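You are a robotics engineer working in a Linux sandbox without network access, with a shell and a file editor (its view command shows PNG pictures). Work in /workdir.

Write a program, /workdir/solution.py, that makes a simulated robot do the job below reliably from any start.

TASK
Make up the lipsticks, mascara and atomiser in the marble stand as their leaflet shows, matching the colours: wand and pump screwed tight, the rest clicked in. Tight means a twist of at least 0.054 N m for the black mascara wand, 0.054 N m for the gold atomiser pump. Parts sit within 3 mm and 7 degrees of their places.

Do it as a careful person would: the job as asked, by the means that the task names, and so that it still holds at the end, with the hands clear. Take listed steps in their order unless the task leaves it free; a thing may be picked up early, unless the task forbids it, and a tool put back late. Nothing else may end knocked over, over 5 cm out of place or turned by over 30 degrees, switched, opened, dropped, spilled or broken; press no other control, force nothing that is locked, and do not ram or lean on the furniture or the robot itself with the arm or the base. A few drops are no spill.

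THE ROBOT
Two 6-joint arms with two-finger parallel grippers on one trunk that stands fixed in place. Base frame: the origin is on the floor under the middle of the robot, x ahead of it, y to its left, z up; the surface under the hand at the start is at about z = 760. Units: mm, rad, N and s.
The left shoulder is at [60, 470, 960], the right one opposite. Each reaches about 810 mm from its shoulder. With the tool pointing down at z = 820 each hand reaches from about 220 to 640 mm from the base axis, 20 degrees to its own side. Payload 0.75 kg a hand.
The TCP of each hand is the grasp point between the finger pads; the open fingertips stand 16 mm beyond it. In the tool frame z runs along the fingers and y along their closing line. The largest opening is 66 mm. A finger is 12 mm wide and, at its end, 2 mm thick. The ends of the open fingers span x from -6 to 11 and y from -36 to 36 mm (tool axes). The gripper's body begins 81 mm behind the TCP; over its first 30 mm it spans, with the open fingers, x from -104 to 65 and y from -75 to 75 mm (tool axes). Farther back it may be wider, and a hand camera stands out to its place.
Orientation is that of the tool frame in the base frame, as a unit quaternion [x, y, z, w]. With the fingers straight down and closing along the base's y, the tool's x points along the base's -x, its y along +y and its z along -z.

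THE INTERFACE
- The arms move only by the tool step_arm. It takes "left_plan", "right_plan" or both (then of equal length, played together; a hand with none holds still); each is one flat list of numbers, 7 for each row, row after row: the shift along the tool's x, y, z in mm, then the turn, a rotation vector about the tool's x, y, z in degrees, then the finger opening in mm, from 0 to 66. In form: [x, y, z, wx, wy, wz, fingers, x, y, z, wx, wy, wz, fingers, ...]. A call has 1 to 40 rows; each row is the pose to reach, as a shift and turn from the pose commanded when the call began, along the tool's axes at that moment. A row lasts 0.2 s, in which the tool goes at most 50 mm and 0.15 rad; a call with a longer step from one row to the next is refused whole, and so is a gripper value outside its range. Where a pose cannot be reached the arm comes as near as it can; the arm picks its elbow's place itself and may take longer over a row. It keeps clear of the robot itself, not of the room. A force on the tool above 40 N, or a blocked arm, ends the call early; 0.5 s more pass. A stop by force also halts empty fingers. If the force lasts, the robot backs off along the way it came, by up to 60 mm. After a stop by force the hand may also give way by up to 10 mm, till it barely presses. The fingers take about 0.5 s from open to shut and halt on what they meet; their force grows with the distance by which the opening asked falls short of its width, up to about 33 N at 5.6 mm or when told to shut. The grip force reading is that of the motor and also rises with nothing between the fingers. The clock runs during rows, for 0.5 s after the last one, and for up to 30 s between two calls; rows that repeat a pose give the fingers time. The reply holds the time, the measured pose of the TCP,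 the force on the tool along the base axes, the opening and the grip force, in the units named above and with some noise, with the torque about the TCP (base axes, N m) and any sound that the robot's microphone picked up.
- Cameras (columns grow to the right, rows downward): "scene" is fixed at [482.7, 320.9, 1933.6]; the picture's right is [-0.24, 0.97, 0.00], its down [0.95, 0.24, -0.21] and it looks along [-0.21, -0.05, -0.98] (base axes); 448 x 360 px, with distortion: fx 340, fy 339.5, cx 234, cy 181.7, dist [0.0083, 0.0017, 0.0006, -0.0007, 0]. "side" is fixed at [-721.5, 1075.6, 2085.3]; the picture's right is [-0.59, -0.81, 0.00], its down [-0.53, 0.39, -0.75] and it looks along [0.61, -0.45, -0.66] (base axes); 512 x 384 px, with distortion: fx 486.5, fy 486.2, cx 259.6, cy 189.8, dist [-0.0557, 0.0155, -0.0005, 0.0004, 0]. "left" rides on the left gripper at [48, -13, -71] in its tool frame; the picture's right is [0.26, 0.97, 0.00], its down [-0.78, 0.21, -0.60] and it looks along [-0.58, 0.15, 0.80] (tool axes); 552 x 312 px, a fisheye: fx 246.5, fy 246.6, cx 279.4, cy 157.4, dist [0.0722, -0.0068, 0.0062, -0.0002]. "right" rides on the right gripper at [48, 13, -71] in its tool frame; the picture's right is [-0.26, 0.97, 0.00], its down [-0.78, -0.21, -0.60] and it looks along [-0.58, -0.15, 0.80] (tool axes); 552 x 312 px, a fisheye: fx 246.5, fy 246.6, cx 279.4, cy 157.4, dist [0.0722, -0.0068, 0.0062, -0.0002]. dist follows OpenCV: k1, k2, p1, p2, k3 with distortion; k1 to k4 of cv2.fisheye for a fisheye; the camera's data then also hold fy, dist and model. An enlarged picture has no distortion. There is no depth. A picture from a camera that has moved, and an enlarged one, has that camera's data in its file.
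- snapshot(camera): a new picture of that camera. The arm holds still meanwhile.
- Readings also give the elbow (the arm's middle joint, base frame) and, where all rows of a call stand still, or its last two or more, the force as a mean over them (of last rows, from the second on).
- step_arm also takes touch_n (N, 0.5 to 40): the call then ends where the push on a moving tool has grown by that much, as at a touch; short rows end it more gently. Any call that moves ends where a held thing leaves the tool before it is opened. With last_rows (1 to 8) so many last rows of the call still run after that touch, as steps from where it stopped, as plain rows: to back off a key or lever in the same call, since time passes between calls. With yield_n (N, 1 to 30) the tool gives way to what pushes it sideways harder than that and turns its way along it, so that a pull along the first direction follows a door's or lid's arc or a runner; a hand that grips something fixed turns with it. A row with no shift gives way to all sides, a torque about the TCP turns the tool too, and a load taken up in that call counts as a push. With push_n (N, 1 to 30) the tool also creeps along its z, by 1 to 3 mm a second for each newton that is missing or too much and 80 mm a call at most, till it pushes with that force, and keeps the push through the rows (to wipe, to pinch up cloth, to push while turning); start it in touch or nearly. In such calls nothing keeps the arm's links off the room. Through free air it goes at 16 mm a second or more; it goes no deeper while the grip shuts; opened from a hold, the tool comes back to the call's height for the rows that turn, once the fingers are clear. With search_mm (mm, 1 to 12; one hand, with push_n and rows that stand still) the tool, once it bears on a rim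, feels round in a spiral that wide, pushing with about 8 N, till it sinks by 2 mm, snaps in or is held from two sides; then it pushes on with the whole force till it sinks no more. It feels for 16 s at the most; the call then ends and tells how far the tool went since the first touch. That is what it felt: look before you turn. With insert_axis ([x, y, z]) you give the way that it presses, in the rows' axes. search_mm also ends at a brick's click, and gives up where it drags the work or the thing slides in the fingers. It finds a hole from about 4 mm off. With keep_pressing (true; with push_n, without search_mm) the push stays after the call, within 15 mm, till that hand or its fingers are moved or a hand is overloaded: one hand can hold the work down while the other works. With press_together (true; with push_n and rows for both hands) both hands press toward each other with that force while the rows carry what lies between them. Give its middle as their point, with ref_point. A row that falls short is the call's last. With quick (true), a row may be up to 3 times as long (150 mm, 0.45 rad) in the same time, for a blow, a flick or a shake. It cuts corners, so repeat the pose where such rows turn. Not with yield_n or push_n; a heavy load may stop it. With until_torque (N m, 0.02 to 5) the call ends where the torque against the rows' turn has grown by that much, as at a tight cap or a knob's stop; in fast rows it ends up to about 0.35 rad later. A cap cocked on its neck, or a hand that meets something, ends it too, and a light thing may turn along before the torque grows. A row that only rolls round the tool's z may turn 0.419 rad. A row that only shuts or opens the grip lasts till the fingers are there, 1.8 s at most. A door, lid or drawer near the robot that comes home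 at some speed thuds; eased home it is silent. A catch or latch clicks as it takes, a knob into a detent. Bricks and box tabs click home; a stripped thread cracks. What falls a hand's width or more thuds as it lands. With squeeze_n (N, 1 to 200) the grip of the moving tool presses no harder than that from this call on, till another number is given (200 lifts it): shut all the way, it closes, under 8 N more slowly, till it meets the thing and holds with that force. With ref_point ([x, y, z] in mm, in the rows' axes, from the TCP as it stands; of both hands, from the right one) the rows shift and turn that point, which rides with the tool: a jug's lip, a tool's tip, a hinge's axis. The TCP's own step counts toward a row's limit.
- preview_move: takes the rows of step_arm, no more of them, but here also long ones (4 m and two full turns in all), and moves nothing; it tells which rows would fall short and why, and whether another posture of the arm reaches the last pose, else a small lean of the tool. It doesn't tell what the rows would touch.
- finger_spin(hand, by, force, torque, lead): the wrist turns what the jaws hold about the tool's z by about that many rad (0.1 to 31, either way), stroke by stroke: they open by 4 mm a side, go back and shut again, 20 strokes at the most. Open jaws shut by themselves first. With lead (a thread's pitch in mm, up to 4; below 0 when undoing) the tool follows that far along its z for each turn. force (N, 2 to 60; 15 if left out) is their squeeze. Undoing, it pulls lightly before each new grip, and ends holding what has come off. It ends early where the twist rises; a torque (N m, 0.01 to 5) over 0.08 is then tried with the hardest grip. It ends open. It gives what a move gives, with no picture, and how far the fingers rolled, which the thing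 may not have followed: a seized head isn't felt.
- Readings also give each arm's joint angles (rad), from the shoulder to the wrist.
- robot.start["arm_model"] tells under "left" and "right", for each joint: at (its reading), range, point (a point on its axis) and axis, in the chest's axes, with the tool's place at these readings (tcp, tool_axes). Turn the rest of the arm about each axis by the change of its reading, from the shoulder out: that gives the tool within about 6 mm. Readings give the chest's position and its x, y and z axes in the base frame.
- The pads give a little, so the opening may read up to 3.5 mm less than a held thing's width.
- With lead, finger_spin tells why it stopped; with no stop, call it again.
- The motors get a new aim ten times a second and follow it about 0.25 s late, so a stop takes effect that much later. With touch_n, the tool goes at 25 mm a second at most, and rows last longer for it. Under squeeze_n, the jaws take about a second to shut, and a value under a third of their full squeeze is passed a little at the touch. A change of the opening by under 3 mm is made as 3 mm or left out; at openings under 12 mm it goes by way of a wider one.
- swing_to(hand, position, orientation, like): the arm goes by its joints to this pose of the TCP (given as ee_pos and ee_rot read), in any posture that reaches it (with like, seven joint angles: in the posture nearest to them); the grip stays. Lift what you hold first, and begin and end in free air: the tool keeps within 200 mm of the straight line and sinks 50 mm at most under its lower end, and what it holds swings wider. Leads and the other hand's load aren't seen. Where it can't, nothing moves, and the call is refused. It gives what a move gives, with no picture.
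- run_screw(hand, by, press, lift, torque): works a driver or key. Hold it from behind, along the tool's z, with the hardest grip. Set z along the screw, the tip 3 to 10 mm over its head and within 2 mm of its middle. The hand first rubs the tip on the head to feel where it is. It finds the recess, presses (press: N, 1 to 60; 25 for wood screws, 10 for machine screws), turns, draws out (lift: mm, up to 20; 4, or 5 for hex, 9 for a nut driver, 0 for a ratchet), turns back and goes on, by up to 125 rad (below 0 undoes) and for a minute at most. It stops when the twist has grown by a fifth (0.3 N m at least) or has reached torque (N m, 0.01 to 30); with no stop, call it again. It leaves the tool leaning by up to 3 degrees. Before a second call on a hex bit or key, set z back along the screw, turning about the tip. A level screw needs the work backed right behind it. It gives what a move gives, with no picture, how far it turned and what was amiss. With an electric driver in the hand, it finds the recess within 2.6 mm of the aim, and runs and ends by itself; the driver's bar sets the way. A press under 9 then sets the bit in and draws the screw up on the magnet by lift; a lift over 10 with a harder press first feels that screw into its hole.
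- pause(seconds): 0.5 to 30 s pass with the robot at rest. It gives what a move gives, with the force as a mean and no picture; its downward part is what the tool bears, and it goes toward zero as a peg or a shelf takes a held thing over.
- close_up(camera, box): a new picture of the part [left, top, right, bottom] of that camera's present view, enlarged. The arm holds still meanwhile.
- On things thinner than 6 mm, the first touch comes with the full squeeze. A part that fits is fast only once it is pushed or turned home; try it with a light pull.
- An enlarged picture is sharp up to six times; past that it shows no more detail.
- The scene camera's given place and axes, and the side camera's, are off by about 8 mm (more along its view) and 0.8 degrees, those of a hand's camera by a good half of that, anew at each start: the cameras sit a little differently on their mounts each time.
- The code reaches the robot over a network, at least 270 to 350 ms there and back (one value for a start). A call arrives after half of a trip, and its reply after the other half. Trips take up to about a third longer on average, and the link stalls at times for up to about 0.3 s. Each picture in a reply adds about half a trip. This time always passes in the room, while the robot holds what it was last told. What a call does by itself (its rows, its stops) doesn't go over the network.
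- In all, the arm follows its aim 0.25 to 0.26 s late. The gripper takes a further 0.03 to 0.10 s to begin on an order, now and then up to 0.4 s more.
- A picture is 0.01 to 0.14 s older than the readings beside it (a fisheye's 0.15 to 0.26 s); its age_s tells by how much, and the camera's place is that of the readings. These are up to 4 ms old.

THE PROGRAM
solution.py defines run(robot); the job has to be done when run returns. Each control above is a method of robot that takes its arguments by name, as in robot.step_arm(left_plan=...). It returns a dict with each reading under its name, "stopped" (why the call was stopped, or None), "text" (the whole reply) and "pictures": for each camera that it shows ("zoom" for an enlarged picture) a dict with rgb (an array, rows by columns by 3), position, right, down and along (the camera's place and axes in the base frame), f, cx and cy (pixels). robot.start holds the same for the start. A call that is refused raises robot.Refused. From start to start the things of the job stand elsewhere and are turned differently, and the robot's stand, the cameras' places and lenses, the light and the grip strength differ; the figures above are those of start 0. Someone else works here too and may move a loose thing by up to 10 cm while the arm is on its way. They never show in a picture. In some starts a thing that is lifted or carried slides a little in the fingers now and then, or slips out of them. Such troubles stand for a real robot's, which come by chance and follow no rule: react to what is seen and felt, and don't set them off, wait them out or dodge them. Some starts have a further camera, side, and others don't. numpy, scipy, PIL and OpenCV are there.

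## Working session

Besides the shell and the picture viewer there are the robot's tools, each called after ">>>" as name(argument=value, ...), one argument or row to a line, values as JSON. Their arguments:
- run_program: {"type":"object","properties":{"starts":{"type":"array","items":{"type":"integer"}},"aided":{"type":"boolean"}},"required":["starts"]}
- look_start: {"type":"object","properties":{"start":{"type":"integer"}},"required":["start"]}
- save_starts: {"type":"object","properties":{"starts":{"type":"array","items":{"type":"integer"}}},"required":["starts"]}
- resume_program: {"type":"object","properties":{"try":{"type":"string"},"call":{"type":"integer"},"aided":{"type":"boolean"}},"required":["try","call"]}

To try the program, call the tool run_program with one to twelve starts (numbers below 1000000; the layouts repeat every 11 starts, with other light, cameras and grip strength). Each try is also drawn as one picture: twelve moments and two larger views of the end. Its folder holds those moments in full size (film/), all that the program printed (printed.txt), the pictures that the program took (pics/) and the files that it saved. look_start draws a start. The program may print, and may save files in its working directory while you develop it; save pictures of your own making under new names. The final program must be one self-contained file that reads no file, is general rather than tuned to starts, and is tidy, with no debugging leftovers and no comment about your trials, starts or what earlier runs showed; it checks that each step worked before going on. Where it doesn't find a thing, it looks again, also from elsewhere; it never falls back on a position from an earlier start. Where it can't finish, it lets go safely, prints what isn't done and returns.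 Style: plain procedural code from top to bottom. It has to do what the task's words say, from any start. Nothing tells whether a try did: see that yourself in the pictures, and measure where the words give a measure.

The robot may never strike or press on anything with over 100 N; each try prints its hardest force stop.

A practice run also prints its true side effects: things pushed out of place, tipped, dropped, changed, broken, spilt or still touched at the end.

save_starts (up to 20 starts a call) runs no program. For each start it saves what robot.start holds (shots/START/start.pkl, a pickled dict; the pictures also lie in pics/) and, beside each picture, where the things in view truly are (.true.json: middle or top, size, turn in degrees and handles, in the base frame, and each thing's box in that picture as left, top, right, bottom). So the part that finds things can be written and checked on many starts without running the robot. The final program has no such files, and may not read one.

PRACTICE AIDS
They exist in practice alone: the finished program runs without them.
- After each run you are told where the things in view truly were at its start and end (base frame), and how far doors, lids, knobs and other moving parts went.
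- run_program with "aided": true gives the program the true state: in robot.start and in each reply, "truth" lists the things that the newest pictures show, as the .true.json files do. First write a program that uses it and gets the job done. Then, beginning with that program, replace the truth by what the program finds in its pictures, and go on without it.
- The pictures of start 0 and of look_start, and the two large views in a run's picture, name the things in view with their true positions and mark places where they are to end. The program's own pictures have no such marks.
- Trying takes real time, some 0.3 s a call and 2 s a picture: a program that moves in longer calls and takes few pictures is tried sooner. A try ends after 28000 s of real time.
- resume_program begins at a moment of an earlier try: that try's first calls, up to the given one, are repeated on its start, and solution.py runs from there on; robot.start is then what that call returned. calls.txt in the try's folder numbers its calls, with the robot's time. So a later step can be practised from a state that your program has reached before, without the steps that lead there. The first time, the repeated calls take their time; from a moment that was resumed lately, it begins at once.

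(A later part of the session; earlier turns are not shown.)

View /tmp/m.png

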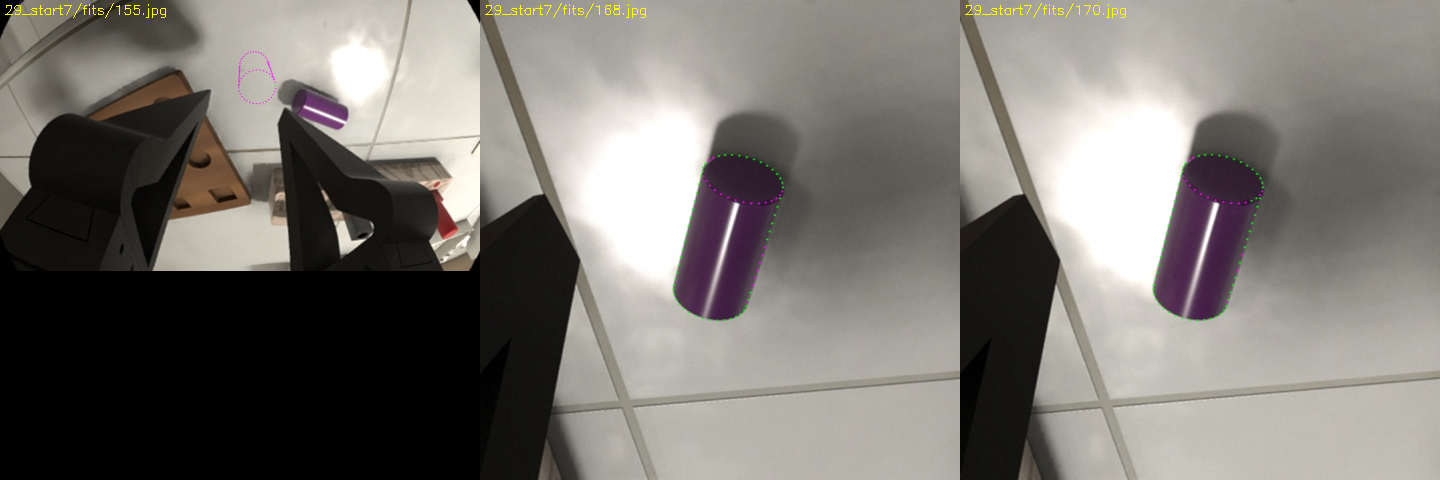

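```bash
cd /workdir/src; wc -l *.py; cat 10_head.py 20_geometry.py 30_shapes.py
```

```text
   76 10_head.py
  149 20_geometry.py
  128 30_shapes.py
  292 40_vision.py
  176 50_motion.py
  449 60_steps.py
  118 70_job.py
   63 hooks.py
    9 x1.py
   11 x2.py
 1471 total
"""Makes up the lipsticks, the mascara and the atomiser in the marble stand.

The right hand reaches the refill block and the left hand the stand, so each part is passed from one to the other.
Everything is measured by fitting the outlines of the known shapes to the hand cameras' pictures; one Kalman filter
holds the places of all things together with the errors of the arms' joint readings. Units: mm, rad, N.
"""
from types import SimpleNamespace

import cv2
import numpy as np
from scipy.spatial import ConvexHull
from scipy.spatial.transform import Rotation

# ---------------------------------------------------------------- the things

TABLE_Z = 760.0
HANDS = ('left', 'right')


def tier(half, bottom, top, colour, corner=None, half_y=None, at=(0, 0)):
    """An upright prism: round, or a rectangle with rounded corners."""
    return SimpleNamespace(half=np.array([half, half_y or half], float), bottom=bottom, top=top, colour=colour,
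                           round=corner is None, corner=half if corner is None else corner, at=np.array(at, float))


def lipstick(colour):
    return {f'{colour} case': [tier(12, 0, 12, colour, corner=0.2), tier(12, 12, 38, colour, corner=3)],
            f'{colour} refill': [tier(7.9, 0, 42, 'gold'), tier(6.0, 42, 60, colour)],
            f'{colour} cover': [tier(11.2, 0, 43, colour)]}


SHAPES = {
    'block': [tier(112, 0, 13, 'wood', corner=6, half_y=85), tier(50, 13, 68, 'wood', corner=0.5, half_y=16, at=(58, 56))],
    'stand': [tier(120, 0, 34, 'marble', corner=8, half_y=32)],
    **lipstick('red'), **lipstick('purple'),
    'barrel': [tier(9.85, 0, 60, 'black', corner=1.5)],
    'neck': [tier(5.5, 0, 8, 'white'), tier(7.4, 8, 20, 'white')],
    'wand': [tier(2.2, 0, 17, 'black'), tier(1.5, 17, 48, 'black'), tier(10.3, 48, 89.4, 'black')],
    'flask': [tier(14, 0, 52, 'teal', corner=1.5), tier(7.17, 52, 62, 'teal')],
    'pump': [tier(2.0, 0, 44, 'white'), tier(10.4, 44, 58, 'gold'), tier(6.37, 58, 73, 'white')],
    'teal cover': [tier(10.3, 0, 22, 'teal')],
}
BORES = {'red case': 8.3, 'purple case': 8.3, 'barrel': 5.65, 'neck': 4.7, 'flask': 5.3}
POCKETS = {'red cover': (-87, -60, 5), 'purple refill': (-29, -60, 5), 'red case': (29, -60, 5), 'neck': (87, -60, 5),
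           'purple cover': (-87, -2, 5), 'red refill': (-29, -2, 5), 'teal cover': (29, -2, 5), 'flask': (87, -2, 5),
           'purple case': (-87, 56, 5), 'barrel': (-29, 56, 5), 'wand': (29, 56, 20), 'pump': (87, 56, 24)}
SOCKETS = {'red': (-90, 12.4), 'purple': (-30, 12.4), 'black': (30, 10.4), 'teal': (90, 14.4)}  # place, half width
DOT_Y, DOT_RADIUS = -23, 4.9

# ---------------------------------------------------------------- the robot

MOUNTS = {'left': ((48, -12.6, -71.45), (-0.54396, -0.41853, 1.2637)),  # the cameras in their tool frames
          'right': ((48, 12.6, -71.45), (-0.44845, -0.58215, 1.75987))}
PICTURE_SIZE = (552, 312)
JOINTS = [0, 1, 3, 4, 5, 6]  # the third reading belongs to no joint
FRICTION = np.array([.004, .012, .006, .002, .002, .004])  # how far each joint trails its command
STIFFNESS = np.array([43, 265, 227, 78, 37, 10.4]) * 1000  # N mm for each rad by which the command leads
SAG = np.array([0, .021, .005, 0, .002, 0])
OFFSET_SPREAD = np.array([.015, .02, .025, .03, .04, .03])  # the joints' true angles less their readings
PLAY_SPREAD = np.array([.0008, .001, .001, .003, .003, .003])  # the part of that which changes with each move
ELBOW_BENT = 0.65  # a straighter arm moves too roughly
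TIP_Z = 15.0
WIDEST = 66.0
PLINTH_X, PLINTH_Z = 200.0, 838.0  # the front and the top of what the robot stands on

# The filter keeps six error terms for each of these.
SLOTS = {name: slice(6 * i, 6 * i + 6) for i, name in enumerate([*HANDS, 'left play', 'right play', *SHAPES])}
TERMS = 6 * len(SLOTS)

world = SimpleNamespace()


class Trouble(Exception):
    """A step that could not be done."""


# ---------------------------------------------------------------- geometry

def rigid(shift=(0, 0, 0), turn=(0, 0, 0)):
    pose = np.eye(4)
    pose[:3, :3] = cv2.Rodrigues(np.array(turn, float))[0]
    pose[:3, 3] = shift
    return pose


def upright(place, yaw=0.0):
    return rigid(place, (0, 0, yaw))


def inverse(pose):
    result = np.eye(4)
    result[:3, :3] = pose[:3, :3].T
    result[:3, 3] = -pose[:3, :3].T @ pose[:3, 3]
    return result


def carry(pose, points):
    return np.asarray(points, float) @ pose[:3, :3].T + pose[:3, 3]


def turn_of(matrix):
    return Rotation.from_matrix(matrix[:3, :3]).as_rotvec()


def yaw_of(pose):
    return np.arctan2(pose[1, 0] - pose[0, 1], pose[0, 0] + pose[1, 1])


def lean_of(pose):
    return np.arccos(np.clip(pose[2, 2], -1, 1))


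def difference(goal, pose):
    """The shift and the turn, in base axes, that lead from pose to goal."""
    return np.r_[goal[:3, 3] - pose[:3, 3], turn_of(goal[:3, :3] @ pose[:3, :3].T)]


def raised(pose, height):
    return rigid((0, 0, height)) @ pose


def pointing(place, yaw=0.0, tilt=0.0):
    """A tool pose with the fingers down, leaning by tilt toward the direction yaw, the camera behind them."""
    return upright(place, yaw) @ rigid(turn=(0, np.pi - tilt, 0))


def forward(hand, angles):
    """The tool's pose at these joint angles, and each joint's twist about the base's origin."""
    arm = world.arms[hand]
    chain, twists = np.eye(4), np.zeros((6, 6))
    for j in range(6):
        axis, point = chain[:3, :3] @ arm.axes[j], carry(chain, arm.points[j])
        twists[:, j] = np.r_[np.cross(point, axis), axis]
        link = rigid(turn=arm.axes[j] * (angles[j] - arm.zero[j]))
        link[:3, 3] = arm.points[j] - link[:3, :3] @ arm.points[j]
        chain = chain @ link
    return chain @ arm.tool, twists


def about(point, twists):
    """The same twists, giving the motion of this point."""
    return np.vstack([twists[:3] + np.cross(twists[3:].T, point).T, twists[3:]])


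def solve_joints(hand, goal, angles):
    """The joint angles near the given ones that bring the tool nearest to goal, and by how much they miss it."""
    angles, weights = np.array(angles), np.array([1, 1, 1, 200, 200, 200])
    for _ in range(40):
        pose, twists = forward(hand, angles)
        error, rows = difference(goal, pose) * weights, about(pose[:3, 3], twists) * weights[:, None]
        step = np.linalg.solve(rows.T @ rows + 4 * np.eye(6), rows.T @ error)
        angles += step * min(1, 0.3 / (np.abs(step).max() + 1e-12))
        if np.abs(step).max() < 1e-5:
            break
    return angles, np.linalg.norm(error)


# ---------------------------------------------------------------- what is believed to be where

def true_angles(hand):
    arm = world.arms[hand]
    return arm.angles + arm.offsets + arm.play


def frame(name):
    """The pose of a hand or a thing, and the twist that each of the filter's terms gives it."""
    twists = np.zeros((6, TERMS))
    if name == 'table':
        return rigid((0, 0, TABLE_Z)), twists
    if name in HANDS:
        pose, joint_twists = forward(name, true_angles(name))
        twists[:, SLOTS[name]] = twists[:, SLOTS[name + ' play']] = joint_twists
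        return pose, twists
    holder, local = world.places[name]
    pose, twists = frame(holder)
    pose = pose @ local
    axes = pose[:3, :3]
    twists[:, SLOTS[name]] = np.block([[axes, np.cross(pose[:3, 3], axes.T).T], [np.zeros((3, 3)), axes]])
    return pose, twists


def pose_of(name):
    return frame(name)[0]


def doubt(name, spread, pivot=0.0):
    """Allows that a pose has changed by about spread, turning about the height pivot on its axis."""
    lever = np.eye(6)
    lever[0, 4], lever[1, 3] = -pivot, pivot
    world.cov[SLOTS[name], SLOTS[name]] += lever @ np.diag(np.square(spread)) @ lever.T


def put(name, holder, local, spread, pivot=0.0):
    world.places[name] = (holder, local)
    world.cov[SLOTS[name], :] = world.cov[:, SLOTS[name]] = 0
    doubt(name, spread, pivot)


def holder_of(name):
    return world.places[name][0]


def correct(terms):
    for hand, arm in world.arms.items():
        arm.offsets = arm.offsets + terms[SLOTS[hand]]
        arm.play = arm.play + terms[SLOTS[hand + ' play']]
    for name, (holder, local) in world.places.items():
        world.places[name] = (holder, local @ rigid(*terms[SLOTS[name]].reshape(2, 3)))


def remember():
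    return dict(world.places), world.cov.copy(), {hand: (arm.offsets, arm.play) for hand, arm in world.arms.items()}


def recall(belief):
    world.places, world.cov = dict(belief[0]), belief[1].copy()
    for hand, arm in world.arms.items():
        arm.offsets, arm.play = belief[2][hand]


def group(name):
    """A thing and all that it holds."""
    return [name] + [part for child, (holder, _) in world.places.items() if holder == name for part in group(child)]


# ---------------------------------------------------------------- outlines and solids
# An outline is an array with a row for each point: its place, then the direction of the edge there.

def line(start, end, count):
    start, end = np.array(start, float), np.array(end, float)
    along = (np.arange(count)[:, None] + 0.5) / count
    return np.hstack([start + (end - start) * along, np.tile((end - start) / np.linalg.norm(end - start), (count, 1))])


def circle(centre, radius, z):
    angles = np.linspace(0, 2 * np.pi, max(16, int(3 * radius)), endpoint=False)
    cos, sin = np.cos(angles), np.sin(angles)
    return np.column_stack([centre[0] + radius * cos, centre[1] + radius * sin, z + 0 * cos, -sin, cos, 0 * cos])


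def rectangle(centre, half, z, corner):
    sides = []
    for along, across in ((0, 1), (1, 0)):
        run, out = np.eye(3)[along] * (half[along] - corner - 0.5), np.eye(3)[across] * half[across]
        count = int(2 * np.sqrt(half[along]))
        sides += [line(np.r_[centre, z] + side - run, np.r_[centre, z] + side + run, count + count // 2)
                  for side in (out, -out)]
    return np.vstack(sides)


def silhouette(prism, eye):
    angles = (np.arange(4)[:, None] + np.linspace(0, 1, 13)) * np.pi / 2
    corners = np.array([[1, 1], [-1, 1], [-1, -1], [1, -1]])[:, None] * (prism.half - prism.corner)
    around = (corners + prism.corner * np.stack([np.cos(angles), np.sin(angles)], -1)).reshape(-1, 2) + prism.at
    ahead, rays = prism.at - eye[:2], around - eye[:2]
    bearing = np.arctan2(ahead[0] * rays[:, 1] - ahead[1] * rays[:, 0], rays @ ahead)
    count = int(np.clip((prism.top - prism.bottom) / 2.5, 3, 14))
    return np.vstack([line((*around[i], prism.bottom + 1), (*around[i], prism.top - 1), count)
                      for i in (bearing.argmin(), bearing.argmax())])


def outline(name, eye):
    """The edges of a thing in its own frame, for an eye at that place."""
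    pieces = []
    for prism in SHAPES[name]:
        ends = [prism.top] if name in ('block', 'stand') else [prism.bottom, prism.top]
        pieces += [circle(prism.at, prism.half[0], z) if prism.round else rectangle(prism.at, prism.half, z, prism.corner)
                   for z in ends]
        if prism.bottom > 0 or name not in ('block', 'stand'):
            pieces.append(silhouette(prism, eye))
    top = SHAPES[name][-1].top
    if name in BORES:
        pieces.append(circle((0, 0), BORES[name], top))
    if name == 'stand':
        for x, half in SOCKETS.values():
            pieces += [rectangle((x, 0), (half, half), top, 1), circle((x, DOT_Y), DOT_RADIUS, top)]
    return np.vstack(pieces)


def planes(prism):
    """The half spaces that bound a prism, a little inside its faces."""
    angles = np.arange(16) * np.pi / 8
    normals = np.column_stack([np.cos(angles), np.sin(angles)])
    reach = np.abs(normals) @ (prism.half - prism.corner) + 0.98 * prism.corner + normals @ prism.at - 0.25
    return np.vstack([np.column_stack([normals, np.zeros(16), -reach]),
                      [0, 0, 1, 0.25 - prism.top], [0, 0, -1, 0.25 + prism.bottom]])


def gripper_pieces(gap):
    """The gripper as frustums along its z: (x from, x to, y from, y to, z) at each end. The fingers come first."""
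    finger = [((-1.2, 9, 0, 2.1, TIP_Z), (-18, 18, 4.5, 21.5, -30)), ((-18, 18, 4.5, 21.5, -30), (-28, 28, 4, 25, -38)),
              ((-28, 28, 4, 25, -38), (-28, 28, 5, 25, -80))]
    pieces = [[(x0, x1, side * (gap / 2 + y0), side * (gap / 2 + y1), z) for x0, x1, y0, y1, z in piece]
              for piece in finger for side in (1, -1)]
    boxes = [(-30, 30, -75, 75, -70, -105), (-45, 20, -40, 40, -105, -200), (-125, -45, -22, 22, -90, -150),
             (36, 65, -28, 28, -58, -86)]
    return pieces + [[(*box[:4], box[4]), (*box[:4], box[5])] for box in boxes]


def finger_solids(gap):
    solids = []
    for piece in gripper_pieces(gap)[:6]:
        corners = [(x, y, z) for x0, x1, y0, y1, z in piece for x in (x0, x1) for y in (y0, y1)]
        solids.append(np.unique(ConvexHull(corners).equations.round(6), axis=0) - [0, 0, 0, 1.2])
    return solids


def finger_outline(gap):
    """The edges of the two fingers that the hand's own camera sees sharply."""
    y = gap / 2 - 0.06
    return np.vstack([line(np.multiply(start, (1, side, 1)), np.multiply(end, (1, side, 1)), count)
                      for side in (1, -1) for start, end, count in (
                          ((7.59, y, 15.04), (-0.2, y, 15.04), 10),
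                          ((-1.72, y + 0.15, 13.54), (-15.73, y + 4.03, -24.96), 20),
                          ((8.8, y + 2.62, 13.84), (15.0, y + 15.96, -16.96), 20))])


def hidden(eye, points, solids):
    """Which of the points lie behind or in one of the convex solids."""
    result = np.zeros(len(points), bool)
    for solid in solids:
        start, slope = solid[:, :3] @ eye + solid[:, 3], (points - eye) @ solid[:, :3].T
        crossing = -start / np.where(np.abs(slope) < 1e-9, 1e-9, slope)
        result |= np.where(slope <= -1e-9, crossing, 0).max(1) < np.where(slope > -1e-9, crossing, 1).min(1).clip(None, 1)
    return result


def distance_to(name, points):
    """How far the points, given in the base frame, lie outside a thing."""
    local = carry(inverse(pose_of(name)), points)
    distances = []
    for prism in SHAPES[name]:
        beyond = np.abs(local[:, :2] - prism.at) - (prism.half - prism.corner)
        aside = np.linalg.norm(beyond.clip(0), axis=1) - prism.corner
        distances.append(np.maximum(aside, np.maximum(local[:, 2] - prism.top, prism.bottom - local[:, 2])))
    return np.min(distances, axis=0)


def clearance(tool, gap, ignore):
    """The room that the gripper has at this pose. The body's counts half, as its shape is known less well."""
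    steps = np.linspace(0, 1, 7)
    pieces = []
    for near, far in np.array(gripper_pieces(gap), float):
        slices = near + (far - near) * steps[:, None]
        pieces.append([(x0 + (x1 - x0) * a, y0 + (y1 - y0) * b, z)
                       for x0, x1, y0, y1, z in slices for a in steps for b in np.linspace(0, 1, 2 + int(abs(y1 - y0) / 10))])
    points = carry(tool, np.vstack(pieces))
    furniture = [points[:, 2] - TABLE_Z, np.maximum(points[:, 0] - PLINTH_X, points[:, 2] - PLINTH_Z)]
    room = np.min(furniture + [distance_to(name, points) for name in world.places if name not in ignore], axis=0)
    room[sum(map(len, pieces[:2])):] /= 2
    return room.min()
```

```bash
cd /workdir/src; cat 40_vision.py
```

```text
# ---------------------------------------------------------------- fitting outlines to a picture

def project(view, points):
    """The pixels of points given in the camera's frame."""
    x, y, z = np.moveaxis(points, -1, 0)
    if view.get('model') == 'fisheye':
        radius = np.hypot(x, y) + 1e-9
        angle = np.arctan2(radius, z)
        scale = angle * np.polyval([*view['dist'][3::-1], 1], angle ** 2) / radius
    else:
        scale = 1 / np.maximum(z, 1e-3)
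    return np.stack([view['cx'] + view['f'] * x * scale, view['cy'] + view.get('fy', view['f']) * y * scale], -1)


def in_picture(view, pixels, margin=3):
    height, width = view['rgb'].shape[:2]
    return np.all((pixels > margin) & (pixels < np.array([width, height]) - 1 - margin), axis=-1)


def sample(image, pixels):
    pixels = pixels.astype(np.float32)
    return cv2.remap(image, pixels[..., 0], pixels[..., 1], cv2.INTER_LINEAR, borderMode=cv2.BORDER_REPLICATE)


def camera_of(hand):
    return pose_of(hand) @ world.arms[hand].mount


def edge_pixels(view, points, directions):
    """For edge points in the camera's frame: their pixels, the edges' normals there, and the pixels' derivatives."""
    pixels = project(view, points)
    slopes = np.stack([(project(view, points + 0.01 * step) - pixels) / 0.01 for step in np.eye(3)], -1)
    tangents = np.einsum('nij,nj->ni', slopes, directions)
    normals = tangents[:, ::-1] * [1, -1] / (np.linalg.norm(tangents, axis=1, keepdims=True) + 1e-12)
    return pixels, normals, slopes


def blocked(view, points):
    """Which of the points, given in the base frame, are hidden from the camera by a thing or a finger."""
    eye = camera_of(view['hand'])[:3, 3]
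    solids = {name: [planes(prism) for prism in SHAPES[name]] for name in world.places}
    solids.update({hand: finger_solids(arm.gap) for hand, arm in world.arms.items()})
    result = np.zeros(len(points), bool)
    for name, pieces in solids.items():
        local = inverse(pose_of(name))
        result |= hidden(carry(local, eye), carry(local, points), pieces)
    return result


def expected_edges(view, names):
    """The edge points of these things that the view should show, and how they move with the filter's terms."""
    tool, tool_twists = frame(view['hand'])
    camera = tool @ world.arms[view['hand']].mount
    frames = [frame(name) for name in names]
    outlines = [outline(name, carry(inverse(pose), camera[:3, 3])) for name, (pose, _) in zip(names, frames)]
    owners = np.repeat(np.arange(len(names)), [len(edges) for edges in outlines])
    points = np.vstack([carry(pose, edges[:, :3]) for edges, (pose, _) in zip(outlines, frames)])
    directions = np.vstack([edges[:, 3:] @ pose[:3, :3].T for edges, (pose, _) in zip(outlines, frames)])
    pixels, normals, slopes = edge_pixels(view, carry(inverse(camera), points), directions @ camera[:3, :3])
    seen = in_picture(view, pixels)
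    seen[seen] = ~blocked(view, points[seen])
    slopes = slopes[seen] @ camera[:3, :3].T
    by_twist = np.concatenate([slopes, np.cross(points[seen, None], slopes)], axis=2)
    moves = by_twist @ np.array([twists - tool_twists for _, twists in frames])[owners[seen]]
    return SimpleNamespace(pixels=pixels[seen], normals=normals[seen], moves=moves, owners=owners[seen])


def find_edges(view, pixels, normals, reach):
    """How far along each normal the nearest strong edge lies, and how strong it is."""
    steps = np.arange(-reach - 1, reach + 1.01, 0.5)
    along = normals[:, ::-1] * [1, -1]
    profile = sum(sample(view['smooth'], (pixels + k * along)[:, None] + steps[:, None] * normals[:, None])
                  for k in (-1, 0, 1)) / 3
    slope = np.linalg.norm(profile[:, 2:] - profile[:, :-2], axis=2)
    peaks = slope[:, 1:-1] * (slope[:, 1:-1] >= slope[:, :-2]) * (slope[:, 1:-1] > slope[:, 2:])
    best = (peaks * np.exp(-0.7 * (steps[2:-2] / reach) ** 2)).argmax(1)
    before, peak, after = (slope[np.arange(len(best)), best + k] for k in range(3))
    refined = 0.25 * (before - after) / np.minimum(before - 2 * peak + after, -1e-6)
    return steps[best + 2] + refined.clip(-0.5, 0.5), np.where(peaks.max(1) > 0, peak, 0)


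def grain_of(view):
    """At each pixel, the doubled direction of the edge there, as long as the edge is clear, up to 1."""
    dx, dy = (cv2.Sobel(cv2.GaussianBlur(view['smooth'], (0, 0), 0.8), -1, *order) / 8 for order in ((1, 0), (0, 1)))
    return np.dstack([(dx * dx - dy * dy).sum(2), 2 * (dx * dy).sum(2)]) / ((dx * dx + dy * dy).sum(2) + 15)[..., None]


def agreement(grain, pixels, normals):
    """For each set of pixels, how well the picture's edges there have these normals."""
    doubled = np.column_stack([normals[:, 0] ** 2 - normals[:, 1] ** 2, 2 * normals[:, 0] * normals[:, 1]])
    return np.einsum('tnk,nk->t', sample(grain, pixels), doubled) / len(normals)


def search_edges(view, names, spread):
    """The filter's terms that lay the outlines best on the picture's edges, moving them by about spread pixels."""
    edges = expected_edges(view, names)
    if len(edges.pixels) < 10:
        return np.zeros(TERMS)
    keep = slice(None, None, 1 + len(edges.pixels) // 300)
    pixels, normals, moves = edges.pixels[keep], edges.normals[keep], edges.moves[keep]
    root = np.linalg.cholesky(world.cov)
    _, sizes, modes = np.linalg.svd(moves.reshape(-1, TERMS) @ root / np.sqrt(len(pixels)), full_matrices=False)
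    modes = root @ modes[:8].T * np.minimum(1, spread * view['zoom'] / (sizes[:8] + 1e-9))
    moves = (moves @ modes).astype(np.float32)
    grain, random, best = grain_of(view), np.random.default_rng(0), np.zeros((1, 8))
    for scatter, blur, count in ((1.2, 2.0, 4000), (0.5, 1.5, 1500), (0.3, 1.0, 1500), (0.15, 1.0, 1500), (0.08, 0.5, 1500)):
        trials = np.vstack([best, best[random.integers(len(best), size=count)] + random.normal(0, scatter, (count, 8))])
        places = pixels + (moves @ trials.T.astype(np.float32)).transpose(2, 0, 1)
        scores = agreement(cv2.GaussianBlur(grain, (0, 0), blur * view['zoom']), places, normals) - 0.002 * (trials ** 2).sum(1)
        best = trials[np.argsort(-scores)[:30]]
    return modes @ best[0]


def fit(view, names, spread=0):
    """Corrects the belief by the view. Gives, for each thing, the share of its outline that lies on an edge."""
    total = search_edges(view, names, spread) if spread else np.zeros(TERMS)
    correct(total)
    prior = np.linalg.inv(world.cov)
    for reach in np.array([4, 3, 2, 1.5, 1.5]) * view['zoom']:
        edges = expected_edges(view, names)
        if len(edges.pixels) < 10:
            return dict.fromkeys([*names, 'all'], 0.0)
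        offsets, strengths = find_edges(view, edges.pixels, edges.normals, reach)
        rows = np.einsum('ni,nik->nk', edges.normals, edges.moves)
        step = np.zeros(TERMS)
        for power in (1, 1, 2, 2):
            misfits = offsets - rows @ step
            weights = np.clip(strengths / 6, 0, 1) ** 2 / (1 + (misfits / (0.3 * reach)) ** 2) ** power / view['zoom'] ** 2
            information = prior + (rows.T * weights) @ rows
            step = np.linalg.solve(information, (rows.T * weights) @ offsets - prior @ total)
        correct(step)
        total = total + step
    world.cov = np.linalg.inv(information)
    world.cov = (world.cov + world.cov.T) / 2
    good = (np.abs(offsets - rows @ step) < 0.6 * view['zoom']) & (strengths > 2.5)
    shares = {name: good[edges.owners == i].sum() / max(12, np.sum(edges.owners == i)) for i, name in enumerate(names)}
    return {**shares, 'all': good.sum() / max(30, len(good))}


def as_view(picture, hand):
    smooth = cv2.GaussianBlur(picture['rgb'].astype(np.float32), (0, 0), 0.7)
    return {**picture, 'hand': hand, 'smooth': smooth, 'zoom': max(1.0, np.sqrt(picture['f'] / 250))}


def calibrate_mount(hand, views):
    """Finds how the camera sits on its hand from views of the empty fingers, each given with their gap."""
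    nominal = inverse(rigid(*MOUNTS[hand]))
    across = np.arange(-9, 9.1)
    shifts = np.stack(np.meshgrid(across, across, np.arange(-14, 14.1, 2)), -1).reshape(-1, 3)
    scores = 0
    for view, gap in views:
        edges = finger_outline(gap)
        points = carry(nominal, edges[:, :3])
        pixels, normals, _ = edge_pixels(view, points, edges[:, 3:] @ nominal[:3, :3].T)
        outward = pixels - np.repeat(pixels.reshape(2, -1, 2).mean(1), len(pixels) // 2, axis=0)
        normals *= np.sign((outward * normals).sum(1))[:, None]
        light, places = np.log(view['smooth'].max(2) + 15), project(view, points + shifts[:, None])
        scores += np.clip(sample(light, places + 2 * normals) - sample(light, places - 2 * normals), -0.5, 0.6).mean(1)
    error, prior = np.r_[shifts[scores.argmax()], 0, 0, 0], 1 / np.square([3, 3, 5, .005, .005, .005])
    for reach in (4, 3, 2, 2, 2):
        to_camera = rigid(error[:3], error[3:]) @ nominal
        information, pull = np.diag(prior), -prior * error
        for view, gap in views:
            edges = finger_outline(gap)
            points = carry(to_camera, edges[:, :3])
            pixels, normals, slopes = edge_pixels(view, points, edges[:, 3:] @ to_camera[:3, :3].T)
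            offsets, strengths = find_edges(view, pixels, normals, reach)
            weights = (np.clip(strengths / 10, 0, 1) / (1 + (offsets / (0.4 * reach)) ** 2)) ** 2
            rows = np.einsum('ni,nik->nk', normals, slopes)
            rows = np.hstack([rows, np.cross(points, rows)])
            information += (rows.T * weights) @ rows
            pull += (rows.T * weights) @ offsets
        error += np.linalg.solve(information, pull)
    world.arms[hand].mount = inverse(rigid(error[:3], error[3:]) @ nominal)


# ---------------------------------------------------------------- finding things by their colours

def colour_masks(view):
    """Where the view shows each colour, judged against the white table."""
    image = view['smooth']
    dimmest = image.min(2)
    low, high = np.percentile(dimmest[dimmest > 0.3 * np.percentile(dimmest, 97)], [40, 90])
    white = np.median(image[(dimmest >= low) & (dimmest <= high)], axis=0)
    hue, saturation, value = cv2.split(cv2.cvtColor(image / white.astype(np.float32), cv2.COLOR_RGB2HSV))

    def near(middle, width):
        return np.abs((hue - middle + 180) % 360 - 180) < width

    return {'white': (saturation < .08) & (value > .55),
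            'marble': near(20, 28) & (saturation >= .08) & (saturation < .33) & (value > .5),
            'wood': near(26, 14) & (saturation >= .33) & (value > .12),
            'black': (value < .33) & (saturation * value < .06),
            'gold': near(40, 12) & (saturation > .45) & (value > .3),
            'red': near(356, 14) & (saturation > .45) & (value > .2),
            'purple': near(283, 30) & (saturation > .25) & (saturation * value > .08),
            'teal': near(178, 22) & (saturation > .3) & (saturation * value > .1)}


def colour_probes(name):
    """Points in the frame of the block or the stand, with the colour expected there and a weight."""
    base = SHAPES[name][0]
    rim = [rectangle((0, 0), base.half + margin, base.top, 0)[::2, :3] for margin in (-6, 10)]
    probes = [(point, base.colour, 1.0) for point in rim[0]] + [(point, base.colour, -1.0) for point in rim[1]]
    if name == 'stand':
        for colour, (x, _) in SOCKETS.items():
            probes += [((x, DOT_Y, base.top), colour, 4.0), ((x, 0, base.top), 'white', -2.0)]
    for part in group(name)[1:]:
        prism = SHAPES[part][-1]
        inside = carry(inverse(pose_of(name)) @ pose_of(part), (0, 0, prism.top - 8))
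        probes.append((inside, prism.colour, 4.0))
    return probes


def colour_search(view, probes, yaws, count):
    """The places and turns on the table at which the probes meet their colours best."""
    cell, margin = 4.0, 40
    camera = camera_of(view['hand'])
    grid = np.stack(np.meshgrid(np.arange(60, 900, cell), np.arange(-540, 620, cell), indexing='ij'), -1)
    masks, layers = colour_masks(view), {}
    for point, colour, _ in probes:
        key = (colour, round(point[2] / 4) * 4)
        if key not in layers:
            pixels = project(view, carry(inverse(camera), np.dstack([grid, np.full(grid.shape[:2], TABLE_Z + key[1])])))
            layer = sample(masks[colour].astype(np.float32), pixels) * in_picture(view, pixels)
            layers[key] = cv2.GaussianBlur(layer.astype(np.float32), (0, 0), 0.8)
    rows, columns = np.subtract(grid.shape[:2], 2 * margin)
    scores = np.zeros((len(yaws), rows, columns), np.float32)
    for score, yaw in zip(scores, yaws):
        turned = carry(upright((0, 0, 0), yaw), [point for point, _, _ in probes])
        for (i, j), (point, colour, weight) in zip(np.round(turned[:, :2] / cell).astype(int) + margin, probes):
            score += weight * layers[colour, round(point[2] / 4) * 4][i:i + rows, j:j + columns]
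    found = []
    for _ in range(count):
        k, i, j = np.unravel_index(scores.argmax(), scores.shape)
        found.append(upright((*grid[i + margin, j + margin], 0), yaws[k]))
        scores[np.cos(yaws - yaws[k]) > np.cos(0.3), max(0, i - 4):i + 5, max(0, j - 4):j + 5] = -np.inf
    return found


def find_fixture(view, name):
    """Looks for the block or the stand anywhere in the view. Tells whether it was found."""
    before, best = remember(), (0.0, None)
    for local in colour_search(view, colour_probes(name), np.radians(np.arange(0, 360, 4)), 4):
        put(name, 'table', local, (30, 30, 0.5, .001, .001, 0.2))
        share = fit(view, group(name), spread=4)['all']
        if share > best[0]:
            best = (share, remember())
        recall(before)
        if share > 0.65:
            break
    if best[0] > 0.45:
        recall(best[1])
    return best[0] > 0.45


def search_table(view, name, stances, count):
    """The poses on the bare table, in one of these stances, at which a part's outline and colours fit the view best."""
    camera, across = camera_of(view['hand']), np.arange(-19, 20, 2.0)
    to_camera, eye = inverse(camera), camera[:3, 3]
    shifts = np.stack(np.meshgrid(across, across, [0]), -1).reshape(-1, 3)
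    grain, masks = cv2.GaussianBlur(grain_of(view), (0, 0), 0.8), colour_masks(view)
    colours = {prism.colour: cv2.GaussianBlur(masks[prism.colour].astype(np.float32), (0, 0), 1) for prism in SHAPES[name]}
    found = []
    for centre in np.stack(np.meshgrid(np.arange(180, 700, 40), np.arange(-440, 560, 40), TABLE_Z), -1).reshape(-1, 3):
        middles = centre + shifts + carry(stances[0], (0, 0, SHAPES[name][-1].top / 2))
        if np.linalg.norm(centre[:2] - eye[:2]) > 280:
            continue
        free = in_picture(view, project(view, carry(to_camera, middles)), 8) & ~blocked(view, middles)
        free &= np.minimum(distance_to('block', middles * [1, 1, 0] + [0, 0, TABLE_Z + 5]),
                           distance_to('stand', middles * [1, 1, 0] + [0, 0, TABLE_Z + 5])) > 6
        for stance in stances if free.any() else []:
            pose = rigid(centre) @ stance
            tint = np.mean([sample(colours[prism.colour], project(view, carry(to_camera, carry(
                pose, np.linspace((0, 0, prism.bottom + 2), (0, 0, prism.top - 2), 5)) + shifts[free, None]))).mean(1)
                for prism in SHAPES[name]], axis=0)
            if tint.max() < 0.25:
                continue
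            local_eye = carry(inverse(pose), eye)
            edges = outline(name, local_eye)
            edges = edges[~hidden(local_eye, edges[:, :3], [planes(prism) for prism in SHAPES[name]])]
            points = carry(pose, edges[:, :3])
            normals = edge_pixels(view, carry(to_camera, points), edges[:, 3:] @ (to_camera @ pose)[:3, :3].T)[1]
            scores = agreement(grain, project(view, carry(to_camera, points + shifts[free, None])), normals) + 0.3 * tint
            found.append((scores.max(), rigid(shifts[free][scores.argmax()]) @ pose))
    best = []
    for _, pose in sorted(found, key=lambda candidate: -candidate[0]):
        if all(np.linalg.norm(difference(pose, other) * [1, 1, 1, 8, 8, 8]) > 12 for other in best):
            best.append(pose)
    return best[:count]
```

```bash
cd /workdir/src; cat 50_motion.py
```

```text
# ---------------------------------------------------------------- moving

def set_up(robot):
    start = robot.start
    chest = np.eye(4)
    chest[:3, :3], chest[:3, 3] = np.transpose(start['chest axes']), start['chest position']
    world.robot, world.arms, world.places, world.cov = robot, {}, {}, np.zeros((TERMS, TERMS))
    world.heard, world.fast = [], set()
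    for hand in HANDS:
        model = start['arm_model'][hand]
        axes = np.array(model['axis'])[JOINTS] @ chest[:3, :3].T
        world.arms[hand] = SimpleNamespace(
            axes=axes / np.linalg.norm(axes, axis=1, keepdims=True), points=carry(chest, np.array(model['point'])[JOINTS]),
            zero=np.array(model['at'])[JOINTS], limits=np.array(model['range'])[JOINTS],
            tool=chest @ rigid(model['tcp'], turn_of(np.transpose(model['tool_axes']))), mount=rigid(*MOUNTS[hand]),
            angles=np.array(start[f'{hand}_joint angles'])[JOINTS], offsets=np.zeros(6), play=np.zeros(6),
            lead=np.zeros(6), gap=start[f'{hand}_finger_gap'], opening=WIDEST,
            lens={key: start['pictures'][hand][key] for key in ('model', 'dist', 'f', 'fy', 'cx', 'cy')})
        doubt(hand, OFFSET_SPREAD)
        doubt(hand + ' play', PLAY_SPREAD)
    for name in ('block', 'stand'):
        put(name, 'table', upright((0, 0, -2000)), np.ones(6))  # out of the way until it is found
    for name, pocket in POCKETS.items():
        put(name, 'block', upright(pocket), (0.3, 0.3, 0.2, .005, .005, .01))


def read_angles(hand, reply):
    """The joints' readings, refined by the reading of the tool's pose, which is finer."""
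    angles, weights = np.array(reply[f'{hand}_joint angles'])[JOINTS], 1 / np.array([.1, .1, .1, .001, .001, .001])
    pose, twists = forward(hand, angles)
    read = rigid(reply[f'{hand}_ee_pos'], Rotation.from_quat(reply[f'{hand}_ee_rot']).as_rotvec())
    rows = about(pose[:3, 3], twists) * weights[:, None]
    return angles + np.linalg.solve(rows.T @ rows + np.eye(6) / .0007 ** 2, rows.T @ (difference(read, pose) * weights))


def take_reading(reply):
    """Notes the arms' readings. What is known of a joint's error fades as the joint moves."""
    world.heard += [word for line in reply['text'].splitlines() if line.startswith('heard:')
                    for word in line.replace(',', ' ').split()[1:]]
    for hand, arm in world.arms.items():
        angles = read_angles(hand, reply)
        moved = np.abs(angles - arm.angles)
        kept = np.exp(-moved / 0.03)
        slot = SLOTS[hand + ' play']
        world.cov[slot, :] *= kept[:, None]
        world.cov[:, slot] *= kept
        world.cov[slot, slot] += np.diag((1 - kept ** 2) * PLAY_SPREAD ** 2 + 0.0002 ** 2 * (moved.max() > 0.001))
        world.cov[SLOTS[hand], SLOTS[hand]] += np.eye(6) * 0.001 ** 2 * moved.max()
        arm.lead = arm.lead + arm.angles - angles
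        arm.angles, arm.play, arm.gap = angles, arm.play * kept, reply[f'{hand}_finger_gap']
    return reply


def send(hand, rows, **options):
    """Plays these shifts and turns, and makes sure that nothing stopped them and nothing was lost."""
    arm = world.arms[hand]
    plan = [float(value) for row in rows for value in (*row, arm.opening)]
    reply = take_reading(world.robot.step_arm(**{f'{hand}_plan': plan}, **options))
    if reply['stopped']:
        arm.lead = np.zeros(6)
        raise Trouble(reply['stopped'])
    if len(group(hand)) > 1 and arm.gap < 5:
        raise Trouble(f'the {group(hand)[1]} has slipped out')
    return reply


def joints_for(hand, goal, near=None):
    """The joint angles for a tool pose, with the wrist bent the usual way, or None where it is out of easy reach."""
    angles, miss = solve_joints(hand, goal, true_angles(hand) if near is None else near)
    if angles[4] < 0:
        angles[3:] = angles[3] + np.pi, -angles[4], angles[5] + np.pi
    angles[[3, 5]] = (angles[[3, 5]] + np.pi) % (2 * np.pi) - np.pi
    low, high = world.arms[hand].limits.T
    within = np.all(angles > low + 0.15) and np.all(angles < high - 0.15)
    return angles if miss < 0.5 and within and angles[2] > ELBOW_BENT else None


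def run_path(hand, path, strains=None, touching=False):
    """Sends the arm through these true joint angles.

    Each joint's command leads it by what friction holds it back, and by its strain: the joints are springs, so that
    makes the tool press. In free air a joint that has gone some way is taken to trail by just its friction.
    """
    arm = world.arms[hand]
    start, readings = true_angles(hand), arm.angles
    origin = inverse(forward(hand, readings - SAG + arm.lead)[0])
    aim, lead, run, rows = start.copy(), arm.lead.clip(-FRICTION, FRICTION), np.zeros(6), [np.zeros(6)]
    for angles, strain in zip(path, strains or [0] * len(path)):
        way = np.where(np.abs(angles - aim) > 0.002, angles - aim, 0)
        aim, run = aim + way, np.where(way * run < 0, way, run + way)
        lead = np.where(way != 0, np.sign(way) * FRICTION, lead)
        command = readings + aim - start - SAG + lead + strain
        step = origin @ forward(hand, command)[0]
        row = np.r_[step[:3, 3], np.degrees(turn_of(step))]
        jump = row - rows[-1]
        pieces = 1 + int(max(np.linalg.norm(jump[:3]) / 48, np.linalg.norm(jump[3:]) / 8.2))
        rows += [row - jump * k / pieces for k in reversed(range(pieces))]
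    arm.lead = command + SAG - readings
    send(hand, rows[1:] + rows[-1:])
    if not touching:
        arm.lead = np.where(np.abs(run) > 0.006, lead, arm.lead.clip(-FRICTION, FRICTION))


def move(hand, *goals, speed=25.0, touching=False):
    """Moves the tool along straight lines through the goals, at about speed mm a row."""
    angles, path = true_angles(hand), []
    for goal in goals:
        start, target = forward(hand, angles)[0], joints_for(hand, goal, angles)
        if target is None:
            raise Trouble(f'the {hand} hand cannot reach {goal[:3, 3].round()}')
        way = difference(goal, start)
        turn = max(np.linalg.norm(way[3:]), np.abs(target - angles).max())
        count = 1 + int(max(np.linalg.norm(way[:3]) / speed, turn / 0.075))
        for share in 0.5 - 0.5 * np.cos(np.pi * np.arange(1, count + 1) / count):
            between = angles + (target - angles) * share
            pose = forward(hand, between)[0]
            pose[:3, 3] = start[:3, 3] + way[:3] * share
            path.append(solve_joints(hand, pose, between)[0])
        angles = target
    for first in range(0, len(path), 30):
        run_path(hand, path[first:first + 30], touching=touching)


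def settle(hand, goal, point, tolerance, tries=5):
    """Comes down onto the goal anew until this point of the tool is within tolerance of where it should be.

    The joints stick, so small corrections don't take; but the same approach ends alike each time.
    """
    for _ in range(tries):
        error = carry(goal, point) - carry(pose_of(hand), point)
        if np.linalg.norm(error * [1, 1, 0.4]) < tolerance:
            return True
        angles = joints_for(hand, goal)
        if angles is None:
            return False
        back = solve_joints(hand, raised(goal, 12), angles)[0] - angles
        back[0] = np.copysign(0.008, world.arms[hand].lead[0]) * -1
        run_path(hand, [angles + back * share for share in (1, 1, 0.6, 0.3, 0)])
    return False


def push(hand, force, point):
    """Presses down through this point with a force that grows from nothing."""
    strain = about(point, forward(hand, true_angles(hand))[1])[2] * -force / STIFFNESS
    shares = np.linspace(0, 1, 2 + int(force / 4))[1:]
    run_path(hand, [true_angles(hand)] * len(shares), [strain * share for share in shares], touching=True)


def relax(hand):
    """Lays each joint's command on the joint, so that the arm neither presses nor creeps."""
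    run_path(hand, [true_angles(hand)] * 2, [-world.arms[hand].lead.clip(-FRICTION, FRICTION)] * 2, touching=True)


def roll(hand, by):
    """Turns the wrist alone, about the tool's z. Gives the torque against that turn, with the joint's friction."""
    count = 1 + int(abs(by) / 0.25)
    world.arms[hand].lead[5] -= by
    reply = send(hand, [(0, 0, 0, 0, 0, np.degrees(by * (k + 1) / count)) for k in range(count)])
    return -np.sign(by) * np.dot(reply[f'{hand}_ft_torque'], pose_of(hand)[:3, 2])


def grip(hand, opening, squeeze=200):
    world.arms[hand].opening = min(opening, WIDEST)
    send(hand, [np.zeros(6)], squeeze_n=squeeze)


def take_view(hand, point=None, half=100):
    """A picture from a hand's camera: the whole of it, or enlarged about a point."""
    if point is None:
        return as_view(world.robot.snapshot(camera=hand)['pictures'][hand], hand)
    pixel = project(world.arms[hand].lens, carry(inverse(camera_of(hand)), point))
    middle = np.clip(pixel, half, np.subtract(PICTURE_SIZE, half)).round().astype(int)
    box = [*(middle - half).tolist(), *(middle + half).tolist()]
    return as_view(world.robot.close_up(camera=hand, box=box)['pictures']['zoom'], hand)
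```

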